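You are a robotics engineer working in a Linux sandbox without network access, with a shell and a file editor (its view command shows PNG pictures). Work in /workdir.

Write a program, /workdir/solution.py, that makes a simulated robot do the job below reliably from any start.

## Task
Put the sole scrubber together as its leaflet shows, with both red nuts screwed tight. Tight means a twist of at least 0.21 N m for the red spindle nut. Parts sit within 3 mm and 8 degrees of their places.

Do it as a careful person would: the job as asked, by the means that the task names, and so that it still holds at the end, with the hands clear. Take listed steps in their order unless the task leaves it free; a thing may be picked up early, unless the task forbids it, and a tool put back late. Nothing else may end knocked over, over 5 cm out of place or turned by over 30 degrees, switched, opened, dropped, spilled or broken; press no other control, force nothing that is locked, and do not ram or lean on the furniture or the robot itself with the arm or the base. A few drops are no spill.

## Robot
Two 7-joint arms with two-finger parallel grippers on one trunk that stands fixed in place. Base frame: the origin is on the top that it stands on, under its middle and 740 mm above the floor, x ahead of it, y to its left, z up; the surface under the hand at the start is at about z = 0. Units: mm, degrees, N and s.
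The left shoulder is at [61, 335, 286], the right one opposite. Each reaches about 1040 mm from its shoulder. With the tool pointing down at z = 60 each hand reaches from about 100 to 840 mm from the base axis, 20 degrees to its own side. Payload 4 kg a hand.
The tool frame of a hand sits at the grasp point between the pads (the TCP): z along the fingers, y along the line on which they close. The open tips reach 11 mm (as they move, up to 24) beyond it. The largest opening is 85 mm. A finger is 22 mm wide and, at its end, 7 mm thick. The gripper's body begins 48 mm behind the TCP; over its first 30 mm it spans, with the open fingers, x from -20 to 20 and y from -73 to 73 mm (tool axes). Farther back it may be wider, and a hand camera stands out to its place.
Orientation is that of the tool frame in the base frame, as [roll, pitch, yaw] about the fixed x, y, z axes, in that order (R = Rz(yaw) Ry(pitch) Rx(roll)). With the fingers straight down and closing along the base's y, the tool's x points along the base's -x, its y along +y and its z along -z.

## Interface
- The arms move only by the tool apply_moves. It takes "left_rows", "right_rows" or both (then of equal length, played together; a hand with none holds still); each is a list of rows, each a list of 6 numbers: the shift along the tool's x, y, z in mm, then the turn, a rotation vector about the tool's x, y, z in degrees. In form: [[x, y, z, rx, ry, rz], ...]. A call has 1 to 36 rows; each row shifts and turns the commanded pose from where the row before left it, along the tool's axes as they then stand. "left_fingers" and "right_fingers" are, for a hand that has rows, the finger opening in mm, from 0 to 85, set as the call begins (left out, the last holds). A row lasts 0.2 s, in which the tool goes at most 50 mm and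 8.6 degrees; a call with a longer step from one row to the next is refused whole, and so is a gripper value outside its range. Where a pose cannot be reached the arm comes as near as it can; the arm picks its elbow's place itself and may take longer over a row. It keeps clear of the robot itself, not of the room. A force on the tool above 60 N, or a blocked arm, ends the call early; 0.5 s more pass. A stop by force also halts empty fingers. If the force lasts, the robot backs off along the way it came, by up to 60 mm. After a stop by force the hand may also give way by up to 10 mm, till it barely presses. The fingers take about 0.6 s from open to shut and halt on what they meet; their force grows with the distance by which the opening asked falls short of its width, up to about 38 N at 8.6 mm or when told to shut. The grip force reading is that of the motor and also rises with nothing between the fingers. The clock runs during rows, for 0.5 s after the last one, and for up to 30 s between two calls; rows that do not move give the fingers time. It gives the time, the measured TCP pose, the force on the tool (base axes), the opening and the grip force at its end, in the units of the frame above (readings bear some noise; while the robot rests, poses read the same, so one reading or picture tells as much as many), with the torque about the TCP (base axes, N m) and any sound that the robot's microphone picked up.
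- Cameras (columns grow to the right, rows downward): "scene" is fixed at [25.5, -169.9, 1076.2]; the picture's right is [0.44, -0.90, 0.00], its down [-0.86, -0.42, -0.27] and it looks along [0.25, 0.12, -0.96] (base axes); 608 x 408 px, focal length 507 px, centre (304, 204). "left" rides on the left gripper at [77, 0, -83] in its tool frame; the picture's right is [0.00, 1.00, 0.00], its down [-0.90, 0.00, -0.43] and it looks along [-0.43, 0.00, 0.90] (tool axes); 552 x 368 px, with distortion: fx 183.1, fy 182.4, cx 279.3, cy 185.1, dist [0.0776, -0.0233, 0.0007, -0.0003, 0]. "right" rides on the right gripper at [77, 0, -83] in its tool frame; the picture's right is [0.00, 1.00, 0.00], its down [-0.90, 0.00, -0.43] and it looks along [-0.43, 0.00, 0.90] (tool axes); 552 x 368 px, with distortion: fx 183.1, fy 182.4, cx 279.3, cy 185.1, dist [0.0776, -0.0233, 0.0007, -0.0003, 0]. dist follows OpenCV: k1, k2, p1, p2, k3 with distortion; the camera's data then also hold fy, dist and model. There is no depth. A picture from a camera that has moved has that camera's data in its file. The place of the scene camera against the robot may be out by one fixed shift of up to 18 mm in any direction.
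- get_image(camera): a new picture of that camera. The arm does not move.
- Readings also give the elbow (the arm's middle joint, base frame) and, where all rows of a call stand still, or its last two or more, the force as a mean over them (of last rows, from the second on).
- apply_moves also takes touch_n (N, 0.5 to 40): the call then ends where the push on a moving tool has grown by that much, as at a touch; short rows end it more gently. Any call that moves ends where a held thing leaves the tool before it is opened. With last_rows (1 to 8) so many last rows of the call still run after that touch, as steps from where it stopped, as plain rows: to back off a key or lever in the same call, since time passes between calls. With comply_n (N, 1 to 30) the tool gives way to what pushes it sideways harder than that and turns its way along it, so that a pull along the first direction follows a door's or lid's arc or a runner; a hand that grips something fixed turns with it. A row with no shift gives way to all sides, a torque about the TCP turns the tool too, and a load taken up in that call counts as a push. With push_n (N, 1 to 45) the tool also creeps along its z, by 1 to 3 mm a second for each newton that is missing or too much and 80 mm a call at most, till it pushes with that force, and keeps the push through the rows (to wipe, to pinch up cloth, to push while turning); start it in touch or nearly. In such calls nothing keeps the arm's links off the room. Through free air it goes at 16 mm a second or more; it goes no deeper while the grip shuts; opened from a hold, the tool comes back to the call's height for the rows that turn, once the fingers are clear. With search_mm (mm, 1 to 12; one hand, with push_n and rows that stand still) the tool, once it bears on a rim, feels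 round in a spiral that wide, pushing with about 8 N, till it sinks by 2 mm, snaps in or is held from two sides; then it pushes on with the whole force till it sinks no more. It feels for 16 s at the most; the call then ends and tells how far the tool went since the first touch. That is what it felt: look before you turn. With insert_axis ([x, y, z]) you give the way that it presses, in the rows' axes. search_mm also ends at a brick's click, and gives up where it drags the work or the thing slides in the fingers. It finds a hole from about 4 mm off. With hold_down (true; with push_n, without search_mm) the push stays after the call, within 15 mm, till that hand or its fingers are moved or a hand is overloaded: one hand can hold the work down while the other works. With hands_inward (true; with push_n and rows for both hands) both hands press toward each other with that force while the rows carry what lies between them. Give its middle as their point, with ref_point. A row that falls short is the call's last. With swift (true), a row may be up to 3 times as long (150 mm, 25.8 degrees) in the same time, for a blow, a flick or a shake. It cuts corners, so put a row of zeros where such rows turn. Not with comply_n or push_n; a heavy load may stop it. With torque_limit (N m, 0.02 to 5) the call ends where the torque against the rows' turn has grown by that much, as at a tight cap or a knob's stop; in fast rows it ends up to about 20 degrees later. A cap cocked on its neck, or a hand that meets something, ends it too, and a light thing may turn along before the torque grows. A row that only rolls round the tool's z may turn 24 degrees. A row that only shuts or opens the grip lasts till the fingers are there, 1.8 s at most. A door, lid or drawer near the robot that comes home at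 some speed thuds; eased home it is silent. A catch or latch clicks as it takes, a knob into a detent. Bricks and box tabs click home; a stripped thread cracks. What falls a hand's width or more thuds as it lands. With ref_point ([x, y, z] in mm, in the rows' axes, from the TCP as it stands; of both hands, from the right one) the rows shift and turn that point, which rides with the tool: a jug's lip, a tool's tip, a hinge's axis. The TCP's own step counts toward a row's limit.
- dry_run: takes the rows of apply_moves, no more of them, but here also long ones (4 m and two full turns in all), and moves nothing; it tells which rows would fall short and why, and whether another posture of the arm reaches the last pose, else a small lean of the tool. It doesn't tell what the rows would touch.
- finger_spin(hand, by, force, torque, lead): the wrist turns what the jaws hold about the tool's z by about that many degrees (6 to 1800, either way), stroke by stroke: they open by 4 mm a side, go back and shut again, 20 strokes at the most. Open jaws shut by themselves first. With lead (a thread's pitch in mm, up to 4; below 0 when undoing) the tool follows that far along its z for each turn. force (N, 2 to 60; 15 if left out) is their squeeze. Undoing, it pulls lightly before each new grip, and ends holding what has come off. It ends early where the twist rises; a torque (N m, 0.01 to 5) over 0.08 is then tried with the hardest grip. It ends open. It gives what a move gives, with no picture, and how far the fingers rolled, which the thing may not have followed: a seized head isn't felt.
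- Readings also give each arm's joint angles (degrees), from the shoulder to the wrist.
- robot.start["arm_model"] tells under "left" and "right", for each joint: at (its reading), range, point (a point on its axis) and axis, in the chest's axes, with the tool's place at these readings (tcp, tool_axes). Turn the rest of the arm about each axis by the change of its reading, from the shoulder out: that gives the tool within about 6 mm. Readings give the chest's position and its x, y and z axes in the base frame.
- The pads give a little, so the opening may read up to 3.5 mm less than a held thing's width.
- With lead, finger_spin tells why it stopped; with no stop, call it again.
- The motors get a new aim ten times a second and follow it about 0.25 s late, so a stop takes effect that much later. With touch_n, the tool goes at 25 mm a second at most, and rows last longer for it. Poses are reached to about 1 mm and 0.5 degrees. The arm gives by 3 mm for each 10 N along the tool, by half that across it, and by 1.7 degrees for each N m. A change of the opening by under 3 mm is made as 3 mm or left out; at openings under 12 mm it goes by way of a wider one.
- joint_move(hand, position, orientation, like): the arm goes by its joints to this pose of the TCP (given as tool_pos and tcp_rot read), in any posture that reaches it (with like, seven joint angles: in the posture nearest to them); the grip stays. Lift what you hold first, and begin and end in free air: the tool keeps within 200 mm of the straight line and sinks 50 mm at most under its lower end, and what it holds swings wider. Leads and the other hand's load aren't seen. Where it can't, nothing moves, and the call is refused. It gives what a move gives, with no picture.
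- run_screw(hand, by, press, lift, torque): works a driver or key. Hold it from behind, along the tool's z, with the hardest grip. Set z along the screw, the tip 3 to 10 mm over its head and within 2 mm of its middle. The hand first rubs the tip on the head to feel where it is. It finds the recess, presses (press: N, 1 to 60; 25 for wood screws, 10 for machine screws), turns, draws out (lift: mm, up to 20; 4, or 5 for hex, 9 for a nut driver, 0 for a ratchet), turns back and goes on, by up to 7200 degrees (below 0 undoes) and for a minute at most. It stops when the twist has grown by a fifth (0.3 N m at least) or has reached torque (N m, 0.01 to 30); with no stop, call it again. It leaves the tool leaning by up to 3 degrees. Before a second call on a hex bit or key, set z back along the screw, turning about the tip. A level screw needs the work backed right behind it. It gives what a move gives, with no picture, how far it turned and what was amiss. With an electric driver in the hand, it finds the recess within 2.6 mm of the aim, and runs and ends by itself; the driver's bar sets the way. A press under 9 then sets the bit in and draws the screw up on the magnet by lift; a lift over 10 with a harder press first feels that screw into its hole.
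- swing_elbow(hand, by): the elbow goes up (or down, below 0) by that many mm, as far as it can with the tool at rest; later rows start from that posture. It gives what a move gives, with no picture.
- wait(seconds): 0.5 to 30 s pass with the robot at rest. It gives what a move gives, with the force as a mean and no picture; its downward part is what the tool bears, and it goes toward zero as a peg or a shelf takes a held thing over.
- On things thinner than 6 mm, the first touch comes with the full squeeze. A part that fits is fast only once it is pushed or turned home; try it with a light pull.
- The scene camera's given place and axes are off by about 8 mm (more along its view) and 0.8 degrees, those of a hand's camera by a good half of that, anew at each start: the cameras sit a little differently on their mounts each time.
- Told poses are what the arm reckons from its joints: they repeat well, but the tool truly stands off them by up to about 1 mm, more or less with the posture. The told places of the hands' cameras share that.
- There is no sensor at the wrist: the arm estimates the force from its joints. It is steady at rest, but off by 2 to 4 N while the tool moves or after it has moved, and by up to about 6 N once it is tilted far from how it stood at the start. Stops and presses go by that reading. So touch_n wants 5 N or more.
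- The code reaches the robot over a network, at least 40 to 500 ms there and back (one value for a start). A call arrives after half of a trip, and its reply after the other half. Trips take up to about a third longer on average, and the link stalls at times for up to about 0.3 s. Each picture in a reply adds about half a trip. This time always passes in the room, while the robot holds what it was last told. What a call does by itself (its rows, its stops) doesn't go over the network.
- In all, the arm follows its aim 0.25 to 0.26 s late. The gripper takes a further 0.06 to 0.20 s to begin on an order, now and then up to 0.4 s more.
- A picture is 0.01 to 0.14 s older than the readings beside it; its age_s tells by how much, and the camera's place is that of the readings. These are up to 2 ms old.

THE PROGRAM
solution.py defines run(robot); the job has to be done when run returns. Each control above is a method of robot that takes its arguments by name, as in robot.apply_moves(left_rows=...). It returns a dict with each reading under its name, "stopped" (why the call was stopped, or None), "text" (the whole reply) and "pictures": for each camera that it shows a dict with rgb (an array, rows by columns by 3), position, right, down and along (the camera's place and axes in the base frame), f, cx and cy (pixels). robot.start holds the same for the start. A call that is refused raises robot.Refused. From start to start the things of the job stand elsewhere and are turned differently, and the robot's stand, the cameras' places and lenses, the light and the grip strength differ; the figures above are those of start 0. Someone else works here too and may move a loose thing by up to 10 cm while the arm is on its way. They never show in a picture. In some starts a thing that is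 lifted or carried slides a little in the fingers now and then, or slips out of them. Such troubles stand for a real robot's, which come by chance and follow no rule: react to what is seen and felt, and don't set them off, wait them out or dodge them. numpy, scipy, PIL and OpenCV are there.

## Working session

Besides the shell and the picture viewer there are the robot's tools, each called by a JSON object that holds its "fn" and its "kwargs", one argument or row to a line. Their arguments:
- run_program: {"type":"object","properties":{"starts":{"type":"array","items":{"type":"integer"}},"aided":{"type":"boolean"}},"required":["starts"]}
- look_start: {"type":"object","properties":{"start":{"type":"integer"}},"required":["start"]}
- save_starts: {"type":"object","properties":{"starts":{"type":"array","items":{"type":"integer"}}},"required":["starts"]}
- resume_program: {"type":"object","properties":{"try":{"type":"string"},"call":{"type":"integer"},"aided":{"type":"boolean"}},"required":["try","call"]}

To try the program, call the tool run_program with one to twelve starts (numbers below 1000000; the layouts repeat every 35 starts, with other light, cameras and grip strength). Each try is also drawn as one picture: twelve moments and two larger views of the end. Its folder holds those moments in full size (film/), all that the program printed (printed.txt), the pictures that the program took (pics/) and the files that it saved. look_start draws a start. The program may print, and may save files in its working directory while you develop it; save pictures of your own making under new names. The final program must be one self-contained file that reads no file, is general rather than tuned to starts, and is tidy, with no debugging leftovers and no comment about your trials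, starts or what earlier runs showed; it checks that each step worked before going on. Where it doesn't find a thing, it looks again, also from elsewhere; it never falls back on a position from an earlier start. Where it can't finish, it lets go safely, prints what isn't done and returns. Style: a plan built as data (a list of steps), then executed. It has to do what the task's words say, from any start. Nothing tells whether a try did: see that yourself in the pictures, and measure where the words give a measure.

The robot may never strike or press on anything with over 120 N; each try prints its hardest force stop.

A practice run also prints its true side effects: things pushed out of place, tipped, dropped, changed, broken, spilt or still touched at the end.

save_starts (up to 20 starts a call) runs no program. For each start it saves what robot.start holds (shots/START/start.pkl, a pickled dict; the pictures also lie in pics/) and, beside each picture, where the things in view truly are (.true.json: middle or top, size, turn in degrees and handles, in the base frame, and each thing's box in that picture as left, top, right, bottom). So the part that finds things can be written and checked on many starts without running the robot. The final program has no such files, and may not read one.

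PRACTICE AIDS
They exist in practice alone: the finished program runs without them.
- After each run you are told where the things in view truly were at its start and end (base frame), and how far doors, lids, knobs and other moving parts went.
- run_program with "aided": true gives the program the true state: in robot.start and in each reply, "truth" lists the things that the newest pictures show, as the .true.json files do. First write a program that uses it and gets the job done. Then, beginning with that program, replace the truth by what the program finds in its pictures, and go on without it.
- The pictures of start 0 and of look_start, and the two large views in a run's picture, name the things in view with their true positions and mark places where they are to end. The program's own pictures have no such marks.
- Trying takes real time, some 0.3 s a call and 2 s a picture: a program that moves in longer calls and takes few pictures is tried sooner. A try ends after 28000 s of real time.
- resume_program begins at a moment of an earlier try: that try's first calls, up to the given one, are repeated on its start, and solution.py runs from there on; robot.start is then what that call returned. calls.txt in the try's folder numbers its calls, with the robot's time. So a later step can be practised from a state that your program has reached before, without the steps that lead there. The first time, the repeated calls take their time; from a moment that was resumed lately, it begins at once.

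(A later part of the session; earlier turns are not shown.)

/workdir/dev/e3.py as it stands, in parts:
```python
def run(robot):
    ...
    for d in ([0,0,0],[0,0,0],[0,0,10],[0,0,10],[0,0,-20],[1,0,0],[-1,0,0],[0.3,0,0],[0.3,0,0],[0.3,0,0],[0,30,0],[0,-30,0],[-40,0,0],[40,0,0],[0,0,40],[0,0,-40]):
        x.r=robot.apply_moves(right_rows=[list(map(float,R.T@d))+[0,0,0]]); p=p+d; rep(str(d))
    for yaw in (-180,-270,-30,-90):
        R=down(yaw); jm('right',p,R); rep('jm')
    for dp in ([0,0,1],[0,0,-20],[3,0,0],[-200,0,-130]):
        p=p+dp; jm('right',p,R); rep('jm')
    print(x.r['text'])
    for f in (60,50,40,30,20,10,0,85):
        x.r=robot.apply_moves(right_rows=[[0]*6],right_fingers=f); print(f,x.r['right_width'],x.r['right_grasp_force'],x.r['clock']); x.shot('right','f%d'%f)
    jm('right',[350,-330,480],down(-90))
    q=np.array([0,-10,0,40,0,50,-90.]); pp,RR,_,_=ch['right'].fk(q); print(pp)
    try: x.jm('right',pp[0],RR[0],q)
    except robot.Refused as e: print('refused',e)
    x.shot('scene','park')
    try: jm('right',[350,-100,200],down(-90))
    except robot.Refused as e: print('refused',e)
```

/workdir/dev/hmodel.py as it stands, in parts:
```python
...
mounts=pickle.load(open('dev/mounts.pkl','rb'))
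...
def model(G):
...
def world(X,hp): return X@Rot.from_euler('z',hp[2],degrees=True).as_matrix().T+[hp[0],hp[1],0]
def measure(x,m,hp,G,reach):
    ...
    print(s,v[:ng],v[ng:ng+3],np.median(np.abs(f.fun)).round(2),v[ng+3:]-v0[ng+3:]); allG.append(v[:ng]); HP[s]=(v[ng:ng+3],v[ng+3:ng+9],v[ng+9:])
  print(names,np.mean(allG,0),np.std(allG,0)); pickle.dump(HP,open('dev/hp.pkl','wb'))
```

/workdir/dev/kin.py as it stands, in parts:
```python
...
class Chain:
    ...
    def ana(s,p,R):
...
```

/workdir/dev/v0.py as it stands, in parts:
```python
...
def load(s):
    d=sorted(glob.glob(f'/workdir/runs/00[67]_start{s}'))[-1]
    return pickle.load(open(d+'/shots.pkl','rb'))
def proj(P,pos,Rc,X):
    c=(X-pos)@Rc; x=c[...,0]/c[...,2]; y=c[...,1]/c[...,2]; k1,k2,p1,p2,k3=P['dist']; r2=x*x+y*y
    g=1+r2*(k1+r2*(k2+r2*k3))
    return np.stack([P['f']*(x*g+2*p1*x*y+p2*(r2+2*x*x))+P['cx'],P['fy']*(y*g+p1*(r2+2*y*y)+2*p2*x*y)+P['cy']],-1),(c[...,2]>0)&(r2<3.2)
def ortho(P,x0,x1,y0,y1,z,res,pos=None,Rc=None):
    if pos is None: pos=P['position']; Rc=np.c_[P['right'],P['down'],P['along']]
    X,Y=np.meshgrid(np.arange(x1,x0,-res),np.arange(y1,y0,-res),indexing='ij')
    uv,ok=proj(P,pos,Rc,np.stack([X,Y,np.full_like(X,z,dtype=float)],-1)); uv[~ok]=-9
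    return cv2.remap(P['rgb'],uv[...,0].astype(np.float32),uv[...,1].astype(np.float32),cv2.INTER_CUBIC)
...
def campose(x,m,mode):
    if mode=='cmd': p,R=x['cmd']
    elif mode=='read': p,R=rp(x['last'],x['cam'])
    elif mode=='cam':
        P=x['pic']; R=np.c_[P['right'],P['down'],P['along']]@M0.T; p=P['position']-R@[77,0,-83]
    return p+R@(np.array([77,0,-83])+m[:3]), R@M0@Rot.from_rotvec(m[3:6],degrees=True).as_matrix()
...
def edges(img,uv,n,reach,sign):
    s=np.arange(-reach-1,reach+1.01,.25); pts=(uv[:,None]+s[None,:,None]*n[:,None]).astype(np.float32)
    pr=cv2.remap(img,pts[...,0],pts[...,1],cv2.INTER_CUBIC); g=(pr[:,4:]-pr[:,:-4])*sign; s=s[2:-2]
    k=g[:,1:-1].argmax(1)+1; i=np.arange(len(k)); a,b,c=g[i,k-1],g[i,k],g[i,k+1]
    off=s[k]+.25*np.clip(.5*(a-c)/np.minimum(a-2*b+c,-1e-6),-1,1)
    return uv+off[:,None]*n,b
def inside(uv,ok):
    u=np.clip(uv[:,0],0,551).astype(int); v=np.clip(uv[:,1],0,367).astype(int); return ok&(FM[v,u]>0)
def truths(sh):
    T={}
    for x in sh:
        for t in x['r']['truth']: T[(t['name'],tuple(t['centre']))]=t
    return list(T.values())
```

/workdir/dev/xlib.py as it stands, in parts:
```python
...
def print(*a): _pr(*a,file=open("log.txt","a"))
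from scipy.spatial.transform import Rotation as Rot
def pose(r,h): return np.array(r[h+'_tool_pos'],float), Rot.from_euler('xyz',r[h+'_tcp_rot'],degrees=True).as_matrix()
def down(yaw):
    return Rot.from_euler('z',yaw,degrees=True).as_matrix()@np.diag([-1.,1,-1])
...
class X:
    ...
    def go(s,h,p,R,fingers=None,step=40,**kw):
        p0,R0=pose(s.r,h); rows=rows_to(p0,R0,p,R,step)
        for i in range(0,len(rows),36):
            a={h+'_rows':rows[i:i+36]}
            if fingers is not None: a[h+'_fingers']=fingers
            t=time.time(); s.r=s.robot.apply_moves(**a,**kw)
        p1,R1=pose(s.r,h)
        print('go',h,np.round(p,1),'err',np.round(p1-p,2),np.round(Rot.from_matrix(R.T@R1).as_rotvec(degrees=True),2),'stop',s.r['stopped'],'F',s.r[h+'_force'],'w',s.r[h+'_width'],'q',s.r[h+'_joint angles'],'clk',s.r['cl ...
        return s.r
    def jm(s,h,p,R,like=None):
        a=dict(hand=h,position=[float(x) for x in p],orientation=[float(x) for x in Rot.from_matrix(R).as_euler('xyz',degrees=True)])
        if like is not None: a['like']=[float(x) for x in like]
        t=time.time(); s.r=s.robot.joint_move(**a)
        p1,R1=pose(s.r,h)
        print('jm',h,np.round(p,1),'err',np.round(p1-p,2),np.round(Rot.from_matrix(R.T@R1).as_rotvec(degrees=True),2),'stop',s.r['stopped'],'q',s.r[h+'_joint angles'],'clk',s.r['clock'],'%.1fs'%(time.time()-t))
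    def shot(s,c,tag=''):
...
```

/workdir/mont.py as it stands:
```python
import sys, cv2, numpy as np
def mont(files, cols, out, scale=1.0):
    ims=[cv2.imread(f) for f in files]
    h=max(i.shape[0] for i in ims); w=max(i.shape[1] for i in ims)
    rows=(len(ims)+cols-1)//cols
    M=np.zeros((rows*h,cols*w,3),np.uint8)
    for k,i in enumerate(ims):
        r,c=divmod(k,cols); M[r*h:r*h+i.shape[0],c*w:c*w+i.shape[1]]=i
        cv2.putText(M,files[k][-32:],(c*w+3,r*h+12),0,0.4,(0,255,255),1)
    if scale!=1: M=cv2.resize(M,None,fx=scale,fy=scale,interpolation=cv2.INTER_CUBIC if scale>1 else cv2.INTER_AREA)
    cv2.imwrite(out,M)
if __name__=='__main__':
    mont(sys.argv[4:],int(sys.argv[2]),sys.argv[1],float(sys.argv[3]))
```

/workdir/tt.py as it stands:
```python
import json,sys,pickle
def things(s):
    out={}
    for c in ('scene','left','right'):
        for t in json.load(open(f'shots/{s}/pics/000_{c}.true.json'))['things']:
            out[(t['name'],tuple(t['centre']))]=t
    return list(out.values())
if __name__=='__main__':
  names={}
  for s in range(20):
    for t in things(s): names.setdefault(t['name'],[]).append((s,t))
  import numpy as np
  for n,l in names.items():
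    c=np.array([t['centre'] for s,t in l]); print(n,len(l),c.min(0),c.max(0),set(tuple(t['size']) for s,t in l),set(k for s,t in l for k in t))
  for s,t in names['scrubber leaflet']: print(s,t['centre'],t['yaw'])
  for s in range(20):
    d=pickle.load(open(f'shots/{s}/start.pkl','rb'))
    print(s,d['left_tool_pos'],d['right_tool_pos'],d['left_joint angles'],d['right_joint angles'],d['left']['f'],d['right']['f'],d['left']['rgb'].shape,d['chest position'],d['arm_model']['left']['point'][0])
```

View /workdir/viz/m1.png

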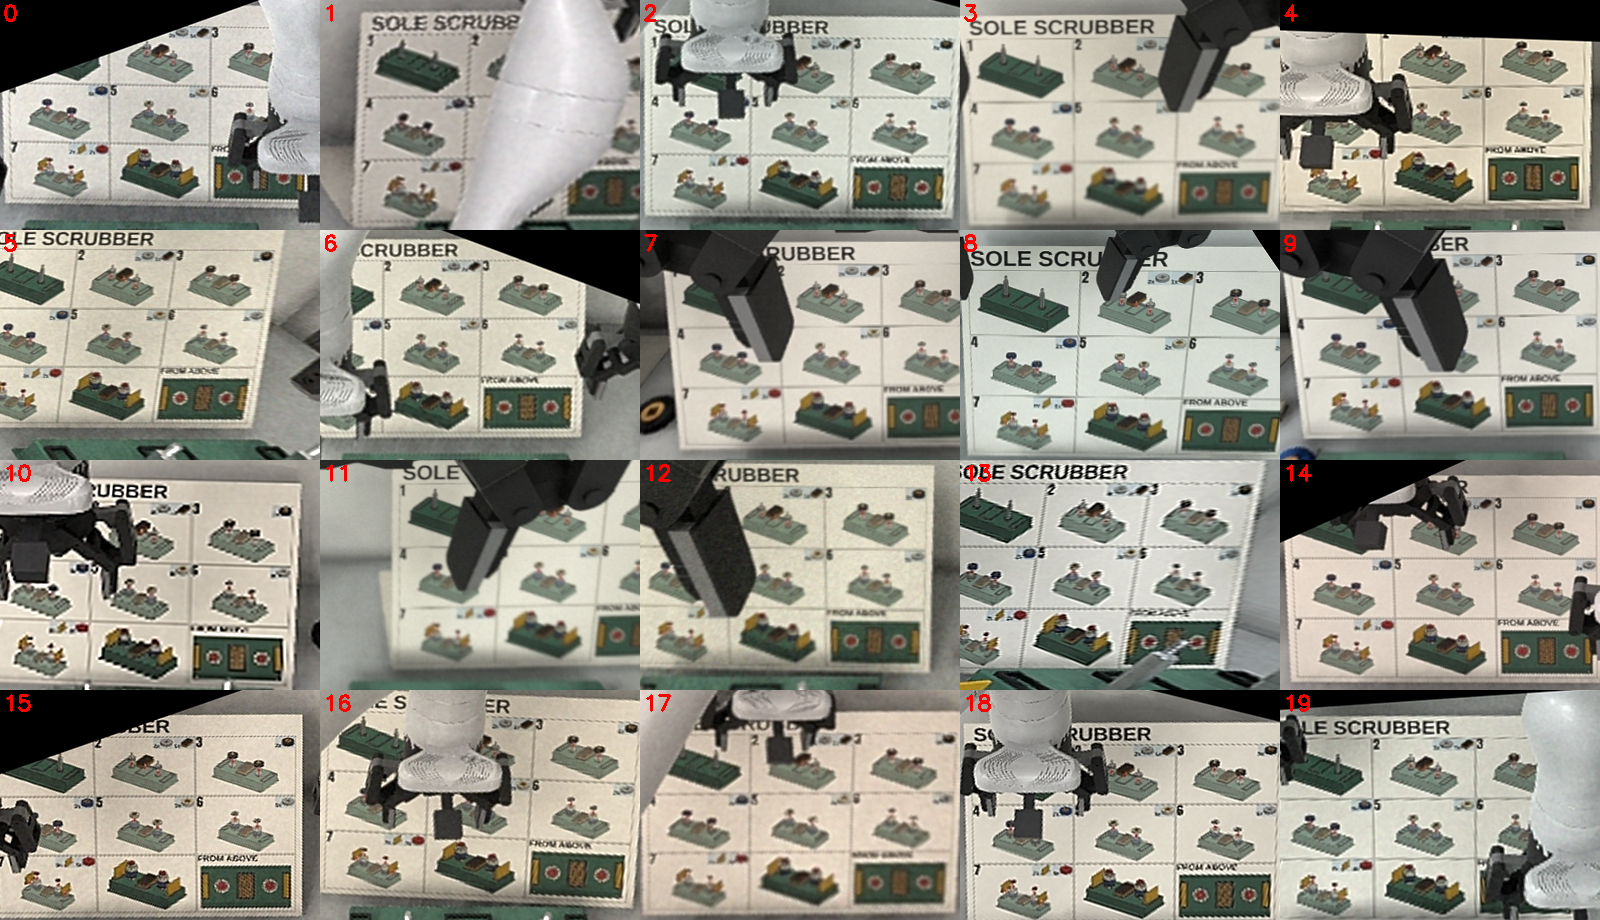

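```bash
cd /workdir; cat > dev/hmodel2.py <<'E'
__name__='x'
exec(open('dev/hmodel.py').read())
HP=pickle.load(open('dev/hp.pkl','rb')); out={}; allG=[]
def ringobs(sh,T,mo):
    obs=[]
    for x in sh:
        P=x['pic']; im=P['rgb'].astype(np.float32)
        for j,t in enumerate(T):
            c=np.array([*t['centre'][:2],18.]); pos,Rc=campose(x,mo[x['cam']],'read')
            uv,ok=proj(P,pos,Rc,c+np.array([[0,0,0],[30,30,0],[-30,30,0],[30,-30,0],[-30,-30,0]]))
            if not inside(uv,ok).all(): continue
            o=ortho(P,c[0]-30,c[0]+30,c[1]-30,c[1]+30,18,.5,pos,Rc).astype(np.float32)
            col=cv2.GaussianBlur(o[...,0]-o[...,2],(0,0),1)
            m=(col>.5*col.max()).astype(np.uint8); cs,_=cv2.findContours(m,0,1)
            if not cs: continue
            cc=max(cs,key=cv2.contourArea)
            if len(cc)<20: continue
            (u,v),(a,b),_=cv2.fitEllipse(cc)
            if abs(a-b)>4 or not 48<a<60: continue
            c2=c+[30-v*.5,30-u*.5,0]
            A=np.linspace(0,6.28,32,endpoint=False); N=np.c_[np.cos(A),np.sin(A),0*A]
            uv,_=proj(P,pos,Rc,c2+13.5*N); tg=proj(P,pos,Rc,c2+13.5*N+.1*np.c_[-N[:,1],N[:,0],0*A])[0]-uv; n=np.c_[tg[:,1],-tg[:,0]]; n/=np.linalg.norm(n,axis=1)[:,None]
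            n*=np.sign(((proj(P,pos,Rc,c2+14*N)[0]-uv)*n).sum(1))[:,None]
            e,g=edges(im[...,0],uv,n,1.5,-1)
            obs.append((x,c,N,e,n))
    return obs
for s in (0,2,8,13,1,4,7,10,11,17,18,19):
    al=load(s); sh=[x for x in al if x['tag']=='cal']; T=[t for t in truths(al) if 'ring' in t['name'] and 'white' not in t['name']]
    ro=ringobs(al,T,{h:mounts[s,h] for h in ('left','right')})
    G=np.array([52.7,48.5,45.9,25.7,4.7,136.5,45.8,9.45,16.1,52.7,80.9])
    v=np.r_[G,HP[s][0],mounts[s,'right'],mounts[s,'left'],14.3]; ng=len(G)
    mo=lambda v,x: v[ng+3:ng+9] if x['cam']=='right' else v[ng+9:ng+15]
    for reach in (3,3,2,1.2,1):
        obs=[measure(x,mo(v,x),v[ng:ng+3],v[:ng],reach) for x in sh]
        def res(v):
            W=world(model(v[:ng])[0],v[ng:ng+3])
            return np.concatenate([((proj(x['pic'],*campose(x,mo(v,x),'read'),W[i])[0]-e)*n).sum(1) for x,(i,e,n) in zip(sh,obs)]+[((proj(x['pic'],*campose(x,mo(v,x),'read'),c+v[-1]*N)[0]-e)*n).sum(1) for x,c,N,e,n in ro])
        f=least_squares(res,v,loss='soft_l1',f_scale=.3,max_nfev=8); v=f.x
    print(s,v[:ng],v[ng:ng+3],np.median(np.abs(f.fun)).round(2),v[ng+3:]); allG.append(v[:ng]); out[s]=(v[ng:ng+3],v[ng+3:ng+9],v[ng+9:ng+15])
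print(names,np.median(allG,0),np.std(allG,0)); pickle.dump(out,open('dev/hp2.pkl','wb'))
E
time python dev/hmodel2.py
```

```text
0 [ 55.75  51.58  45.39  25.43   4.58 135.04  45.27   9.43  15.88  56.11  80.01] [428.26 -20.13  -0.1 ] 0.17 [ 6.56 -2.   -8.45 -0.25  0.56  0.31 -7.95 -1.3   2.88 -0.25 -0.02 -0.3  14.4 ]
2 [ 55.33  51.12  45.39  25.43   4.59 135.13  45.35   9.37  16.01  55.1   80.06] [377.99  29.73   0.02] 0.18 [-4.68  2.11 -0.47 -0.05 -0.    0.18 -2.81 -1.65 -3.84 -0.25  0.15  0.22 14.34]
8 [ 56.27  51.84  44.44  25.46   4.48 134.87  47.93   9.38  20.46  52.45  79.3 ] [ 411.44 -170.1     0.45] 0.28 [ 0.04 -1.98  3.94 -0.37  0.18  0.15  3.06  3.64 -1.76  0.08  0.26 -0.5  14.3 ]
13 [ 55.82  52.09  45.24  25.31   4.61 134.47  45.22   9.32  15.74  56.85  79.78] [428.12  29.27  -0.02] 0.37 [ 6.6  -0.66 -8.22 -0.21 -0.05  0.23 -1.75  0.11 -9.43 -0.26 -0.03 -0.23 14.33]
1 [ 55.18  50.68  45.46  25.44   4.56 135.06  45.47   9.37  15.98  55.05  80.08] [428.07 -20.32  -0.01] 0.22 [-3.33  0.12  6.28 -0.81  0.25 -0.23 -3.99 -0.18  4.76 -0.51  0.13 -0.1  14.22]
4 [ 55.05  50.98  45.37  25.37   4.67 135.14  45.35   9.35  15.95  55.04  79.97] [427.84 -20.16   0.  ] 0.27 [ -3.25  -3.15   8.16   0.32   0.06   0.09   5.59   3.78 -10.09  -0.51  -0.94  -0.55  14.32]
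7 [ 55.45  51.2   45.42  25.43   4.54 135.14  45.43   9.43  15.95  55.39  80.12] [ 428.23 -120.01   -0.01] 0.15 [-2.33  1.14 -3.23  0.   -0.2  -0.02  1.21  2.82 -2.33 -0.17 -0.21 -0.08 14.37]
10 [ 54.97  51.17  45.34  25.39   4.64 135.05  45.22   9.35  15.94  55.67  79.88] [427.96 -20.36  -0.08] 0.25 [ 2.77 -2.17 -8.2   0.04 -0.15  0.1  -1.79  2.27 -2.21 -0.29 -0.32 -0.35 14.4 ]
11 [ 54.36  50.85  45.4   25.44   4.74 135.31  45.38   9.37  16.09  54.35  80.12] [428.28 -19.67   0.07] 0.3 [ 3.68  2.85  0.66  0.16  0.38 -0.15 -0.72  1.72  3.78  0.39  0.18  0.23 14.5 ]
17 [ 55.33  51.1   40.27  25.34   4.54 135.    43.83   9.35  21.58  47.73  79.56] [403.7  -70.22  -0.09] 0.3 [ 6.54  2.98 -7.76 -0.09  0.1  -0.4  -0.96 -2.29  3.51  0.2   0.51 -0.2  14.35]
18 [ 56.17  52.17  45.23  25.32   4.72 134.94  45.15   9.27  15.85  56.58  79.95] [378.08 -71.11   0.04] 0.22 [-3.25  1.5   3.15  0.53 -0.33 -0.24 -2.05  2.28 -0.49  0.05 -0.24 -0.04 14.44]
19 [ 55.92  51.98  45.27  25.35   4.62 134.81  45.23   9.33  15.79  56.97  79.82] [ 428.65 -120.47    0.03] 0.3 [ 5.22  2.56 -5.98 -0.14  0.17 -0.33 -4.27  1.05  0.56 -0.31 -0.14  0.35 14.26]
['zt', 'zd', 'ax', 'ay', 't', 'sy', 'bx', 'by', 'rc', 'zc', 'sp'] [ 55.39  51.18  45.35  25.41   4.6  135.04  45.31   9.36  15.95  55.24  79.96] [0.53 0.49 1.41 0.05 0.07 0.2  0.87 0.04 1.92 2.43 0.24]
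real	0m36.240s
user	1m0.525s
sys	0m0.109s
```

```bash
cd /workdir; python - <<'E'
import sys; sys.path.append('.')
from tt import things
for t in things(0): print(t)
E
cat > dev/e5.py <<'E'
def run(robot):
    x=X(robot); ch={h:Chain(robot.start,h) for h in ('left','right')}
    T={}
    def note(r):
        for t in r['truth']: T[(t['name'],tuple(t['centre']))]=t
    note(robot.start)
    def view(h,p,yaw,tag=None):
        R=down(yaw); q=ch[h].ana(p,R); x.jm(h,p,R,q)
        if tag: look(h,tag)
    def look(h,tag):
        r=x.shot(h,tag); p,_=pose(x.r,h)
        print('   truth',[(t['name'],t['centre'],t['yaw'],t['size']) for t in r['truth'] if np.hypot(*(np.array(t['centre'][:2])-p[:2]))<40])
    def find(name,xy): return min((t for t in T.values() if name in t['name']),key=lambda t:np.hypot(t['centre'][0]-xy[0],t['centre'][1]-xy[1]))
    def grip(h,w,n=1):
        x.r=robot.apply_moves(**{h+'_rows':[[0]*6]*n,h+'_fingers':w}); print('grip',w,x.r[h+'_width'],x.r[h+'_grasp_force'],x.r[h+'_force'],x.r[h+'_tool_pos'],x.r['clock'],x.r['text'][-200:].replace('\n','|'))
    view('left',[350,330,480],120)
    h='right'; S=np.array([428.,-100])
    for name,xy,w,zg,seat in (('flange',(277,-210),40,24.5,55),('black',(375,-239),55,23,64),('blue',(399,-371),55,23,82),('white',(293,-33),55,23,100),('flange',(265,-346),40,24.5,118),('nut',(263,-132),30,26.5,127)):
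        t=find(name,xy); c=np.array(t['centre'][:2],float); print('=====',t)
        yaw=-90+((t['yaw']+45)%90-45) if name!='nut' else -90
        view(h,[*c,190],yaw); x.go(h,[*c,80],down(yaw),w+20); look(h,name+'_pre')
        x.go(h,[*c,zg],down(yaw),step=20); grip(h,0); look(h,name+'_grip')
        x.go(h,[*c,200],down(yaw)); look(h,name+'_up')
        view(h,[*S,200],-90); x.go(h,[*S,180],down(-90)); look(h,name+'_over')
        x.go(h,[*S,max(seat+zg,70)],down(-90),step=4,touch_n=8); print(x.r['text']); look(h,name+'_in')
        if name=='nut': return
        grip(h,w+15); look(h,name+'_open')
        x.go(h,[*S,200],down(-90)); look(h,name+'_after')
E
cat dev/xlib.py dev/kin.py dev/e5.py > solution.py
```

```text
{'name': 'black brush ring', 'centre': [160.0, -18.0, 9.0], 'size': [55.0, 55.0, 18.0], 'yaw': 155.0, 'tilt': 0, 'foot_top_z': [0.0, 18.0], 'box': [381, -16, 419, 3]}
{'name': 'blue brush ring', 'centre': [486.0, 230.0, 9.0], 'size': [55.0, 55.0, 18.0], 'yaw': -63.0, 'tilt': 0, 'foot_top_z': [0.0, 18.0], 'box': [452, 158, 486, 182]}
{'name': 'white brush ring', 'centre': [392.0, 217.0, 9.0], 'size': [55.0, 55.0, 18.0], 'yaw': -172.0, 'tilt': 0, 'foot_top_z': [0.0, 18.0], 'box': [463, 113, 501, 142]}
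{'name': 'flange', 'centre': [310.0, 187.0, 5.0], 'size': [40.0, 40.0, 9.0], 'yaw': 133.0, 'tilt': 0, 'foot_top_z': [0.0, 9.0], 'box': [471, 72, 498, 95]}
{'name': 'flange', 'centre': [213.0, 321.0, 5.0], 'size': [40.0, 40.0, 9.0], 'yaw': 146.0, 'tilt': 0, 'foot_top_z': [0.0, 9.0], 'box': [558, 21, 568, 42]}
{'name': 'splash guard', 'centre': [421.0, 327.0, 31.0], 'size': [18.0, 90.0, 62.0], 'yaw': 48.0, 'tilt': 0, 'foot_top_z': [0.0, 62.0], 'box': [499, 123, 576, 165]}
{'name': 'black brush ring', 'centre': [375.0, -239.0, 9.0], 'size': [55.0, 55.0, 18.0], 'yaw': 120.0, 'tilt': 0, 'foot_top_z': [0.0, 18.0], 'box': [253, 108, 279, 137]}
{'name': 'blue brush ring', 'centre': [399.0, -371.0, 9.0], 'size': [55.0, 55.0, 18.0], 'yaw': -150.0, 'tilt': 0, 'foot_top_z': [0.0, 18.0], 'box': [191, 120, 220, 148]}
{'name': 'white brush ring', 'centre': [293.0, -33.0, 9.0], 'size': [55.0, 55.0, 18.0], 'yaw': 20.0, 'tilt': 0, 'foot_top_z': [0.0, 18.0], 'box': [355, 57, 390, 93]}
{'name': 'flange', 'centre': [265.0, -346.0, 5.0], 'size': [40.0, 40.0, 9.0], 'yaw': 140.0, 'tilt': 0, 'foot_top_z': [0.0, 9.0], 'box': [194, 45, 218, 72]}
{'name': 'flange', 'centre': [277.0, -210.0, 5.0], 'size': [40.0, 40.0, 9.0], 'yaw': -52.0, 'tilt': 0, 'foot_top_z': [0.0, 9.0], 'box': [269, 54, 290, 80]}
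{'name': 'splash guard', 'centre': [525.0, -307.0, 31.0], 'size': [18.0, 90.0, 62.0], 'yaw': 119.0, 'tilt': 0, 'foot_top_z': [0.0, 62.0], 'box': [224, 168, 254, 210]}
{'name': 'flat sole brush', 'centre': [175.0, 174.0, 16.0], 'size': [50.0, 90.0, 32.0], 'yaw': 141.0, 'tilt': 0, 'foot_top_z': [0.0, 32.0], 'box': [483, -15, 554, 32]}
{'name': 'red spindle nut', 'centre': [292.0, 264.0, 7.0], 'size': [30.0, 30.0, 14.0], 'yaw': 159.0, 'tilt': 0, 'foot_top_z': [0.0, 14.0], 'box': [519, 64, 543, 83]}
{'name': 'red spindle nut', 'centre': [263.0, -132.0, 7.0], 'size': [30.0, 30.0, 14.0], 'yaw': 14.0, 'tilt': 0, 'foot_top_z': [0.0, 14.0], 'box': [313, 47, 330, 69]}
{'name': 'scrubber leaflet', 'centre': [630.0, -35.0, 133.0], 'size': [420.0, 193.0, 265.0], 'yaw': -90.0, 'tilt': 0, 'foot_top_z': [0.0, 265.0], 'box': [260, 188, 527, 347]}
```

{"fn": "run_program", "kwargs": {
  "starts": [0],
  "aided": true
}}

```text
start 0: the program ran to its end; ended at 130 s after 99 calls; force stops 0; side effects: spindle nut is still touched; picture: runs/008_start0/film.png
truly, at the start (base frame, mm): black brush ring middle [160.0, -18.0, 9.0], turned 155.0 degrees; blue brush ring middle [486.0, 230.0, 9.0], turned -63.0 degrees; white brush ring middle [392.0, 217.0, 9.0], turned -172.0 degrees; flange middle [310.0, 187.0, 5.0], turned 133.0 degrees; flange middle [213.0, 321.0, 5.0], turned 146.0 degrees; splash guard middle [421.0, 327.0, 31.0], turned 48.0 degrees; black brush ring middle [375.0, -239.0, 9.0], turned 120.0 degrees; blue brush ring middle [399.0, -371.0, 9.0], turned -150.0 degrees; white brush ring middle [293.0, -33.0, 9.0], turned 20.0 degrees; flange middle [265.0, -346.0, 5.0], turned 140.0 degrees; flange middle [277.0, -210.0, 5.0], turned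 -52.0 degrees; splash guard middle [525.0, -307.0, 31.0], turned 119.0 degrees; flat sole brush middle [175.0, 174.0, 16.0], turned 141.0 degrees; red spindle nut middle [292.0, 264.0, 7.0], turned 159.0 degrees; red spindle nut middle [263.0, -132.0, 7.0], turned 14.0 degrees; scrubber leaflet middle [630.0, -35.0, 133.0], turned -90.0 degrees
truly, at the end (base frame, mm): black brush ring middle [160.0, -18.0, 9.0], turned 155.0 degrees; blue brush ring middle [486.0, 230.0, 9.0], turned -63.0 degrees; white brush ring middle [392.0, 217.0, 9.0], turned -172.0 degrees; flange middle [310.0, 187.0, 5.0], turned 133.0 degrees; flange middle [213.0, 321.0, 5.0], turned 146.0 degrees; splash guard middle [421.0, 327.0, 31.0], turned 48.0 degrees; black brush ring middle [428.0, -100.0, 74.0], turned 89.0 degrees; blue brush ring middle [428.0, -101.0, 92.0], turned -180.0 degrees; white brush ring middle [428.0, -100.0, 110.0], turned 0.0 degrees; flange middle [265.0, -346.0, 5.0], turned 140.0 degrees; flange middle [428.0, -100.0, 61.0], turned -90.0 degrees; splash guard middle [525.0, -307.0, 31.0], turned 119.0 degrees; flat sole brush middle [175.0, 174.0, 16.0], turned 141.0 degrees; red spindle nut middle [292.0, 264.0, 7.0], turned 159.0 degrees; red spindle nut middle [428.0, -100.0, 142.0], turned 15.0 degrees; scrubber leaflet middle [630.0, -35.0, 133.0], turned -90.0 degrees
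```

```bash
cd /workdir/runs/008_start0; cut -c1-330 log.txt | grep -v '^shot' | sed -e 's/ q \[.*\] clk/ clk/' | head -90; python ../../mont.py ../../viz/m1.png 4 0.8 x0[0-9]*.png x1[0-1]*.png
```

```text
jm left [350 330 480] err [-0.4 -0.2  0.1] [ 0.  -0.1  0.1] stop None clk 4.9 2.0s
===== {'name': 'flange', 'centre': [277.0, -210.0, 5.0], 'size': [40.0, 40.0, 9.0], 'yaw': -52.0, 'tilt': 0, 'foot_top_z': [0.0, 9.0]}
jm right [ 277. -210.  190.] err [-0.3  0.1  0.2] [-0.1  0.  -0.1] stop None clk 8.9 1.7s
go right [ 277. -210.   80.] err [-0.1 -0.3  0.3] [ 0.  -0.  -0.1] stop None F [0.6, 0.4, -0.7] w 60.3 clk 10.3 [] 0.7s
   truth [('flange', [277.0, -210.0, 5.0], -52.0, [40.0, 40.0, 9.0])]
go right [ 277.  -210.    24.5] err [-0.4 -0.3 -0.7] [0.2 0.1 0.4] stop None F [0.0, -0.6, -0.2] w 60.3 clk 11.8 [] 0.6s
grip 0 40.0 37.9 [0.2, -0.2, -0.2] [276.7, -210.2, 23.9] 13.0 ]|right_elbow: [256.9, -238.0, 645.9]|right joints allow a turn about the tool's z of: [360.0, -160.0]|chest position: [0.1, 0.2, 285.8]|chest axes: [[1.0, 0.0, 0.0], [0.0, 1.0, 0.0], [0.0, 0.0, 1.0]]
   truth [('flange', [277.0, -210.0, 5.0], -52.0, [40.0, 40.0, 9.0])]
go right [ 277. -210.  200.] err [-0.3  0.3 -0.1] [ 0.  -0.  -0.1] stop None F [0.0, 0.9, -3.2] w 40.0 clk 14.9 [] 1.1s
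   truth [('flange', [276.0, -210.0, 180.0], -51.0, [40.0, 40.0, 9.0])]
jm right [ 428. -100.  200.] err [-0.2 -0.7 -0.3] [-0.   0.  -0.2] stop None clk 18.0 1.9s
go right [ 428. -100.  180.] err [0.5 0.2 0.8] [-0.1 -0.   0.3] stop None F [-0.8, 0.5, -0.8] w 40.0 clk 18.8 [] 0.6s
   truth [('flange', [428.0, -100.0, 161.0], -90.0, [40.0, 40.0, 9.0])]
go right [ 428.  -100.    79.5] err [ 0.5  0.3 15.9] [-0.1  0.  -0.2] stop stopped in row 24 (right hand): the force on the tool changed by as much as was asked; the commanded pose now lies on the row's line, as far along as the tool got F [-1.5, -0.4, -0.3] w 40.0 clk 24.6 [] 3.4s
clock: 24.6
left_tool_pos: [349.7, 329.8, 480.2]
left_tcp_rot: [180.0, 0.1, -60.2]
left_force: [0.7, -0.7, 1.0]
left_ft_torque: [0.2, -0.1, -0.03]
left_width: 85.3
left_grasp_force: 0.1
left_joint angles: [-5.7, -1.6, -5.4, 76.3, 0.0, 105.4, 60.5]
left_elbow: [47.0, 334.0, 706.1]
right_tool_pos: [428.5, -99.7, 95.4]
right_tcp_rot: [179.9, 0.0, 90.2]
right_force: [-1.5, -0.4, -0.3]
right_ft_torque: [0.12, -0.15, 0.05]
right_width: 40.0
right_grasp_force: 38.0
right_joint angles: [32.0, 32.5, 0.2, 106.1, -0.2, 41.3, 58.5]
right_elbow: [255.1, -215.0, 641.1]
right joints allow a turn about the tool's z of: [290.0, -180.0]
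chest position: [0.1, 0.2, 285.8]
chest axes: [[1.0, 0.0, 0.0], [0.0, 1.0, 0.0], [0.0, 0.0, 1.0]]
stopped in row 24 (right hand): the force on the tool changed by as much as was asked; the commanded pose now lies on the row's line, as far along as the tool got
   truth [('flange', [428.0, -100.0, 76.0], -89.0, [40.0, 40.0, 9.0])]
grip 55 55.7 0.0 [-0.9, -0.2, -0.5] [428.5, -99.7, 95.4] 26.0 ]|right_elbow: [255.1, -215.0, 641.1]|right joints allow a turn about the tool's z of: [290.0, -180.0]|chest position: [0.1, 0.2, 285.8]|chest axes: [[1.0, 0.0, 0.0], [0.0, 1.0, 0.0], [0.0, 0.0, 1.0]]
   truth [('flange', [428.0, -100.0, 61.0], -90.0, [40.0, 40.0, 9.0])]
go right [ 428. -100.  200.] err [-0.2  0.   0.6] [-0.  -0.   0.3] stop None F [-0.7, -1.0, 0.0] w 55.7 clk 27.5 [] 0.6s
   truth [('flange', [428.0, -100.0, 61.0], -90.0, [40.0, 40.0, 9.0])]
===== {'name': 'black brush ring', 'centre': [375.0, -239.0, 9.0], 'size': [55.0, 55.0, 18.0], 'yaw': 120.0, 'tilt': 0, 'foot_top_z': [0.0, 18.0]}
jm right [ 375. -239.  190.] err [-0.4 -0.1  0.5] [-0.2  0.  -0.2] stop None clk 30.9 1.2s
go right [ 375. -239.   80.] err [ 0.4  0.  -0.4] [0.2 0.1 0.3] stop None F [0.8, 0.3, -0.7] w 75.7 clk 32.2 [] 0.7s
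   truth [('black brush ring', [375.0, -239.0, 9.0], 120.0, [55.0, 55.0, 18.0])]
go right [ 375. -239.   23.] err [-0.4 -0.2 -0.7] [ 0.3  0.1 -0.2] stop None F [-1.4, -1.0, -1.2] w 75.7 clk 33.6 [] 0.5s
grip 0 54.8 37.7 [-1.4, -0.6, -1.7] [374.5, -239.2, 22.8] 35.6 ]|right_elbow: [291.1, -277.0, 632.9]|right joints allow a turn about the tool's z of: [350.0, -140.0]|chest position: [0.1, 0.2, 285.8]|chest axes: [[1.0, 0.0, 0.0], [0.0, 1.0, 0.0], [0.0, 0.0, 1.0]]
   truth [('black brush ring', [374.0, -239.0, 9.0], 120.0, [55.0, 55.0, 18.0])]
go right [ 375. -239.  200.] err [-0.8  0.5  0.4] [-0.   0.1  0.2] stop None F [-1.9, -0.4, -0.8] w 54.8 clk 37.5 [] 1.1s
   truth [('black brush ring', [374.0, -238.0, 186.0], 119.0, [55.0, 55.0, 18.0])]
jm right [ 428. -100.  200.] err [0.5 0.3 0.1] [ 0.1 -0.1  0. ] stop None clk 40.9 2.1s
go right [ 428. -100.  180.] err [-0.5 -0.1 -0.1] [ 0.1 -0.1  0. ] stop None F [0.6, 0.2, -1.1] w 54.8 clk 41.7 [] 0.6s
   truth [('black brush ring', [427.0, -100.0, 166.0], 89.0, [55.0, 55.0, 18.0]), ('flange', [428.0, -100.0, 61.0], -90.0, [40.0, 40.0, 9.0])]
go right [ 428. -100.   87.] err [-0.2  0.2  8.3] [-0.1 -0.   0. ] stop stopped in row 24 (right hand): the force on the tool changed by as much as was asked; the commanded pose now lies on the row's line, as far along as the tool got F [-0.5, 1.2, -0.5] w 54.8 clk 47.4 [] 3.1s
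clock: 47.4
left_tool_pos: [349.7, 329.8, 480.2]
left_tcp_rot: [180.0, 0.1, -60.2]
left_force: [0.8, -0.8, 0.9]
left_ft_torque: [0.21, -0.08, -0.02]
left_width: 85.3
left_grasp_force: 0.1
left_joint angles: [-5.7, -1.6, -5.4, 76.3, 0.0, 105.4, 60.5]
left_elbow: [47.0, 334.0, 706.1]
right_tool_pos: [427.8, -99.8, 95.3]
right_tcp_rot: [179.9, 0.0, 90.0]
right_force: [-0.5, 1.2, -0.5]
right_ft_torque: [-0.11, 0.02, 0.06]
right_width: 54.8
right_grasp_force: 37.9
right_joint angles: [32.3, 32.4, 0.6, 106.2, -0.4, 41.2, 58.5]
right_elbow: [253.9, -214.0, 641.0]
right joints allow a turn about the tool's z of: [290.0, -180.0]
chest position: [0.1, 0.2, 285.8]
chest axes: [[1.0, 0.0, 0.0], [0.0, 1.0, 0.0], [0.0, 0.0, 1.0]]
stopped in row 24 (right hand): the force on the tool changed by as much as was asked; the commanded pose now lies on the row's line, as far along as the tool got
   truth [('black brush ring', [428.0, -100.0, 82.0], 89.0, [55.0, 55.0, 18.0]), ('flange', [428.0, -100.0, 61.0], -90.0, [40.0, 40.0, 9.0])]
grip 70 70.5 0.0 [0.2, 1.5, -1.3] [427.9, -99.8, 95.3] 48.9 ]|right_elbow: [253.9, -214.0, 641.0]|right joints allow a turn about the tool's z of: [290.0, -180.0]|chest position: [0.1, 0.2, 285.8]|chest axes: [[1.0, 0.0, 0.0], [0.0, 1.0, 0.0], [0.0, 0.0, 1.0]]
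   truth [('black brush ring', [428.0, -100.0, 74.0], 89.0, [55.0, 55.0, 18.0]), ('flange', [428.0, -100.0, 61.0], -90.0, [40.0, 40.0, 9.0])]
go right [ 428. -100.  200.] err [-0.4 -1.   0.3] [-0.2  0.1  0. ] stop None F [1.3, 0.2, -1.1] w 70.5 clk 50.6 [] 0.6s
   truth [('black brush ring', [428.0, -100.0, 74.0], 89.0, [55.0, 55.0, 18.0]), ('flange', [428.0, -100.0, 61.0], -90.0, [40.0, 40.0, 9.0])]
===== {'name': 'blue brush ring', 'centre': [399.0, -371.0, 9.0], 'size': [55.0, 55.0, 18.0], 'yaw': -150.0, 'tilt': 0, 'foot_top_z': [0.0, 18.0]}
jm right [ 399. -371.  190.] err [ 0.6 -0.4  0.1] [-0.   0.2  0.1] stop None clk 55.1 1.4s
go right [ 399. -371.   80.] err [-0.5 -0.1 -0.8] [ 0.  -0.1  0.1] stop None F [-0.3, -0.5, -0.4] w 75.7 clk 56.3 [] 0.7s
   truth [('blue brush ring', [399.0, -371.0, 9.0], -150.0, [55.0, 55.0, 18.0])]
go right [ 399. -371.   23.] err [0.3 0.3 0.6] [-0.1 -0.1  0.1] stop None F [1.0, 0.3, -1.0] w 75.7 clk 57.8 [] 0.6s
grip 0 54.8 37.6 [1.0, 0.2, -1.0] [399.1, -370.6, 23.7] 59.5 ]|right_elbow: [296.9, -368.1, 630.9]|right joints allow a turn about the tool's z of: [360.0, -120.0]|chest position: [0.1, 0.2, 285.8]|chest axes: [[1.0, 0.0, 0.0], [0.0, 1.0, 0.0], [0.0, 0.0, 1.0]]
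   truth [('blue brush ring', [399.0, -371.0, 9.0], -150.0, [55.0, 55.0, 18.0])]
go right [ 399. -371.  200.] err [0.  0.1 0.1] [ 0.   0.1 -0.4] stop None F [-0.3, -0.6, -2.1] w 54.8 clk 61.6 [] 1.2s
   truth [('blue brush ring', [399.0, -371.0, 185.0], -149.0, [55.0, 55.0, 18.0])]
jm right [ 428. -100.  200.] err [-0.1  0.  -0.3] [ 0.1  0.3 -0. ] stop None clk 66.1 2.4s
go right [ 428. -100.  180.] err [ 0.1 -0.6  0.4] [-0.2 -0.2 -0. ] stop None F [0.5, 0.3, -1.3] w 54.8 clk 66.9 [] 0.5s
```

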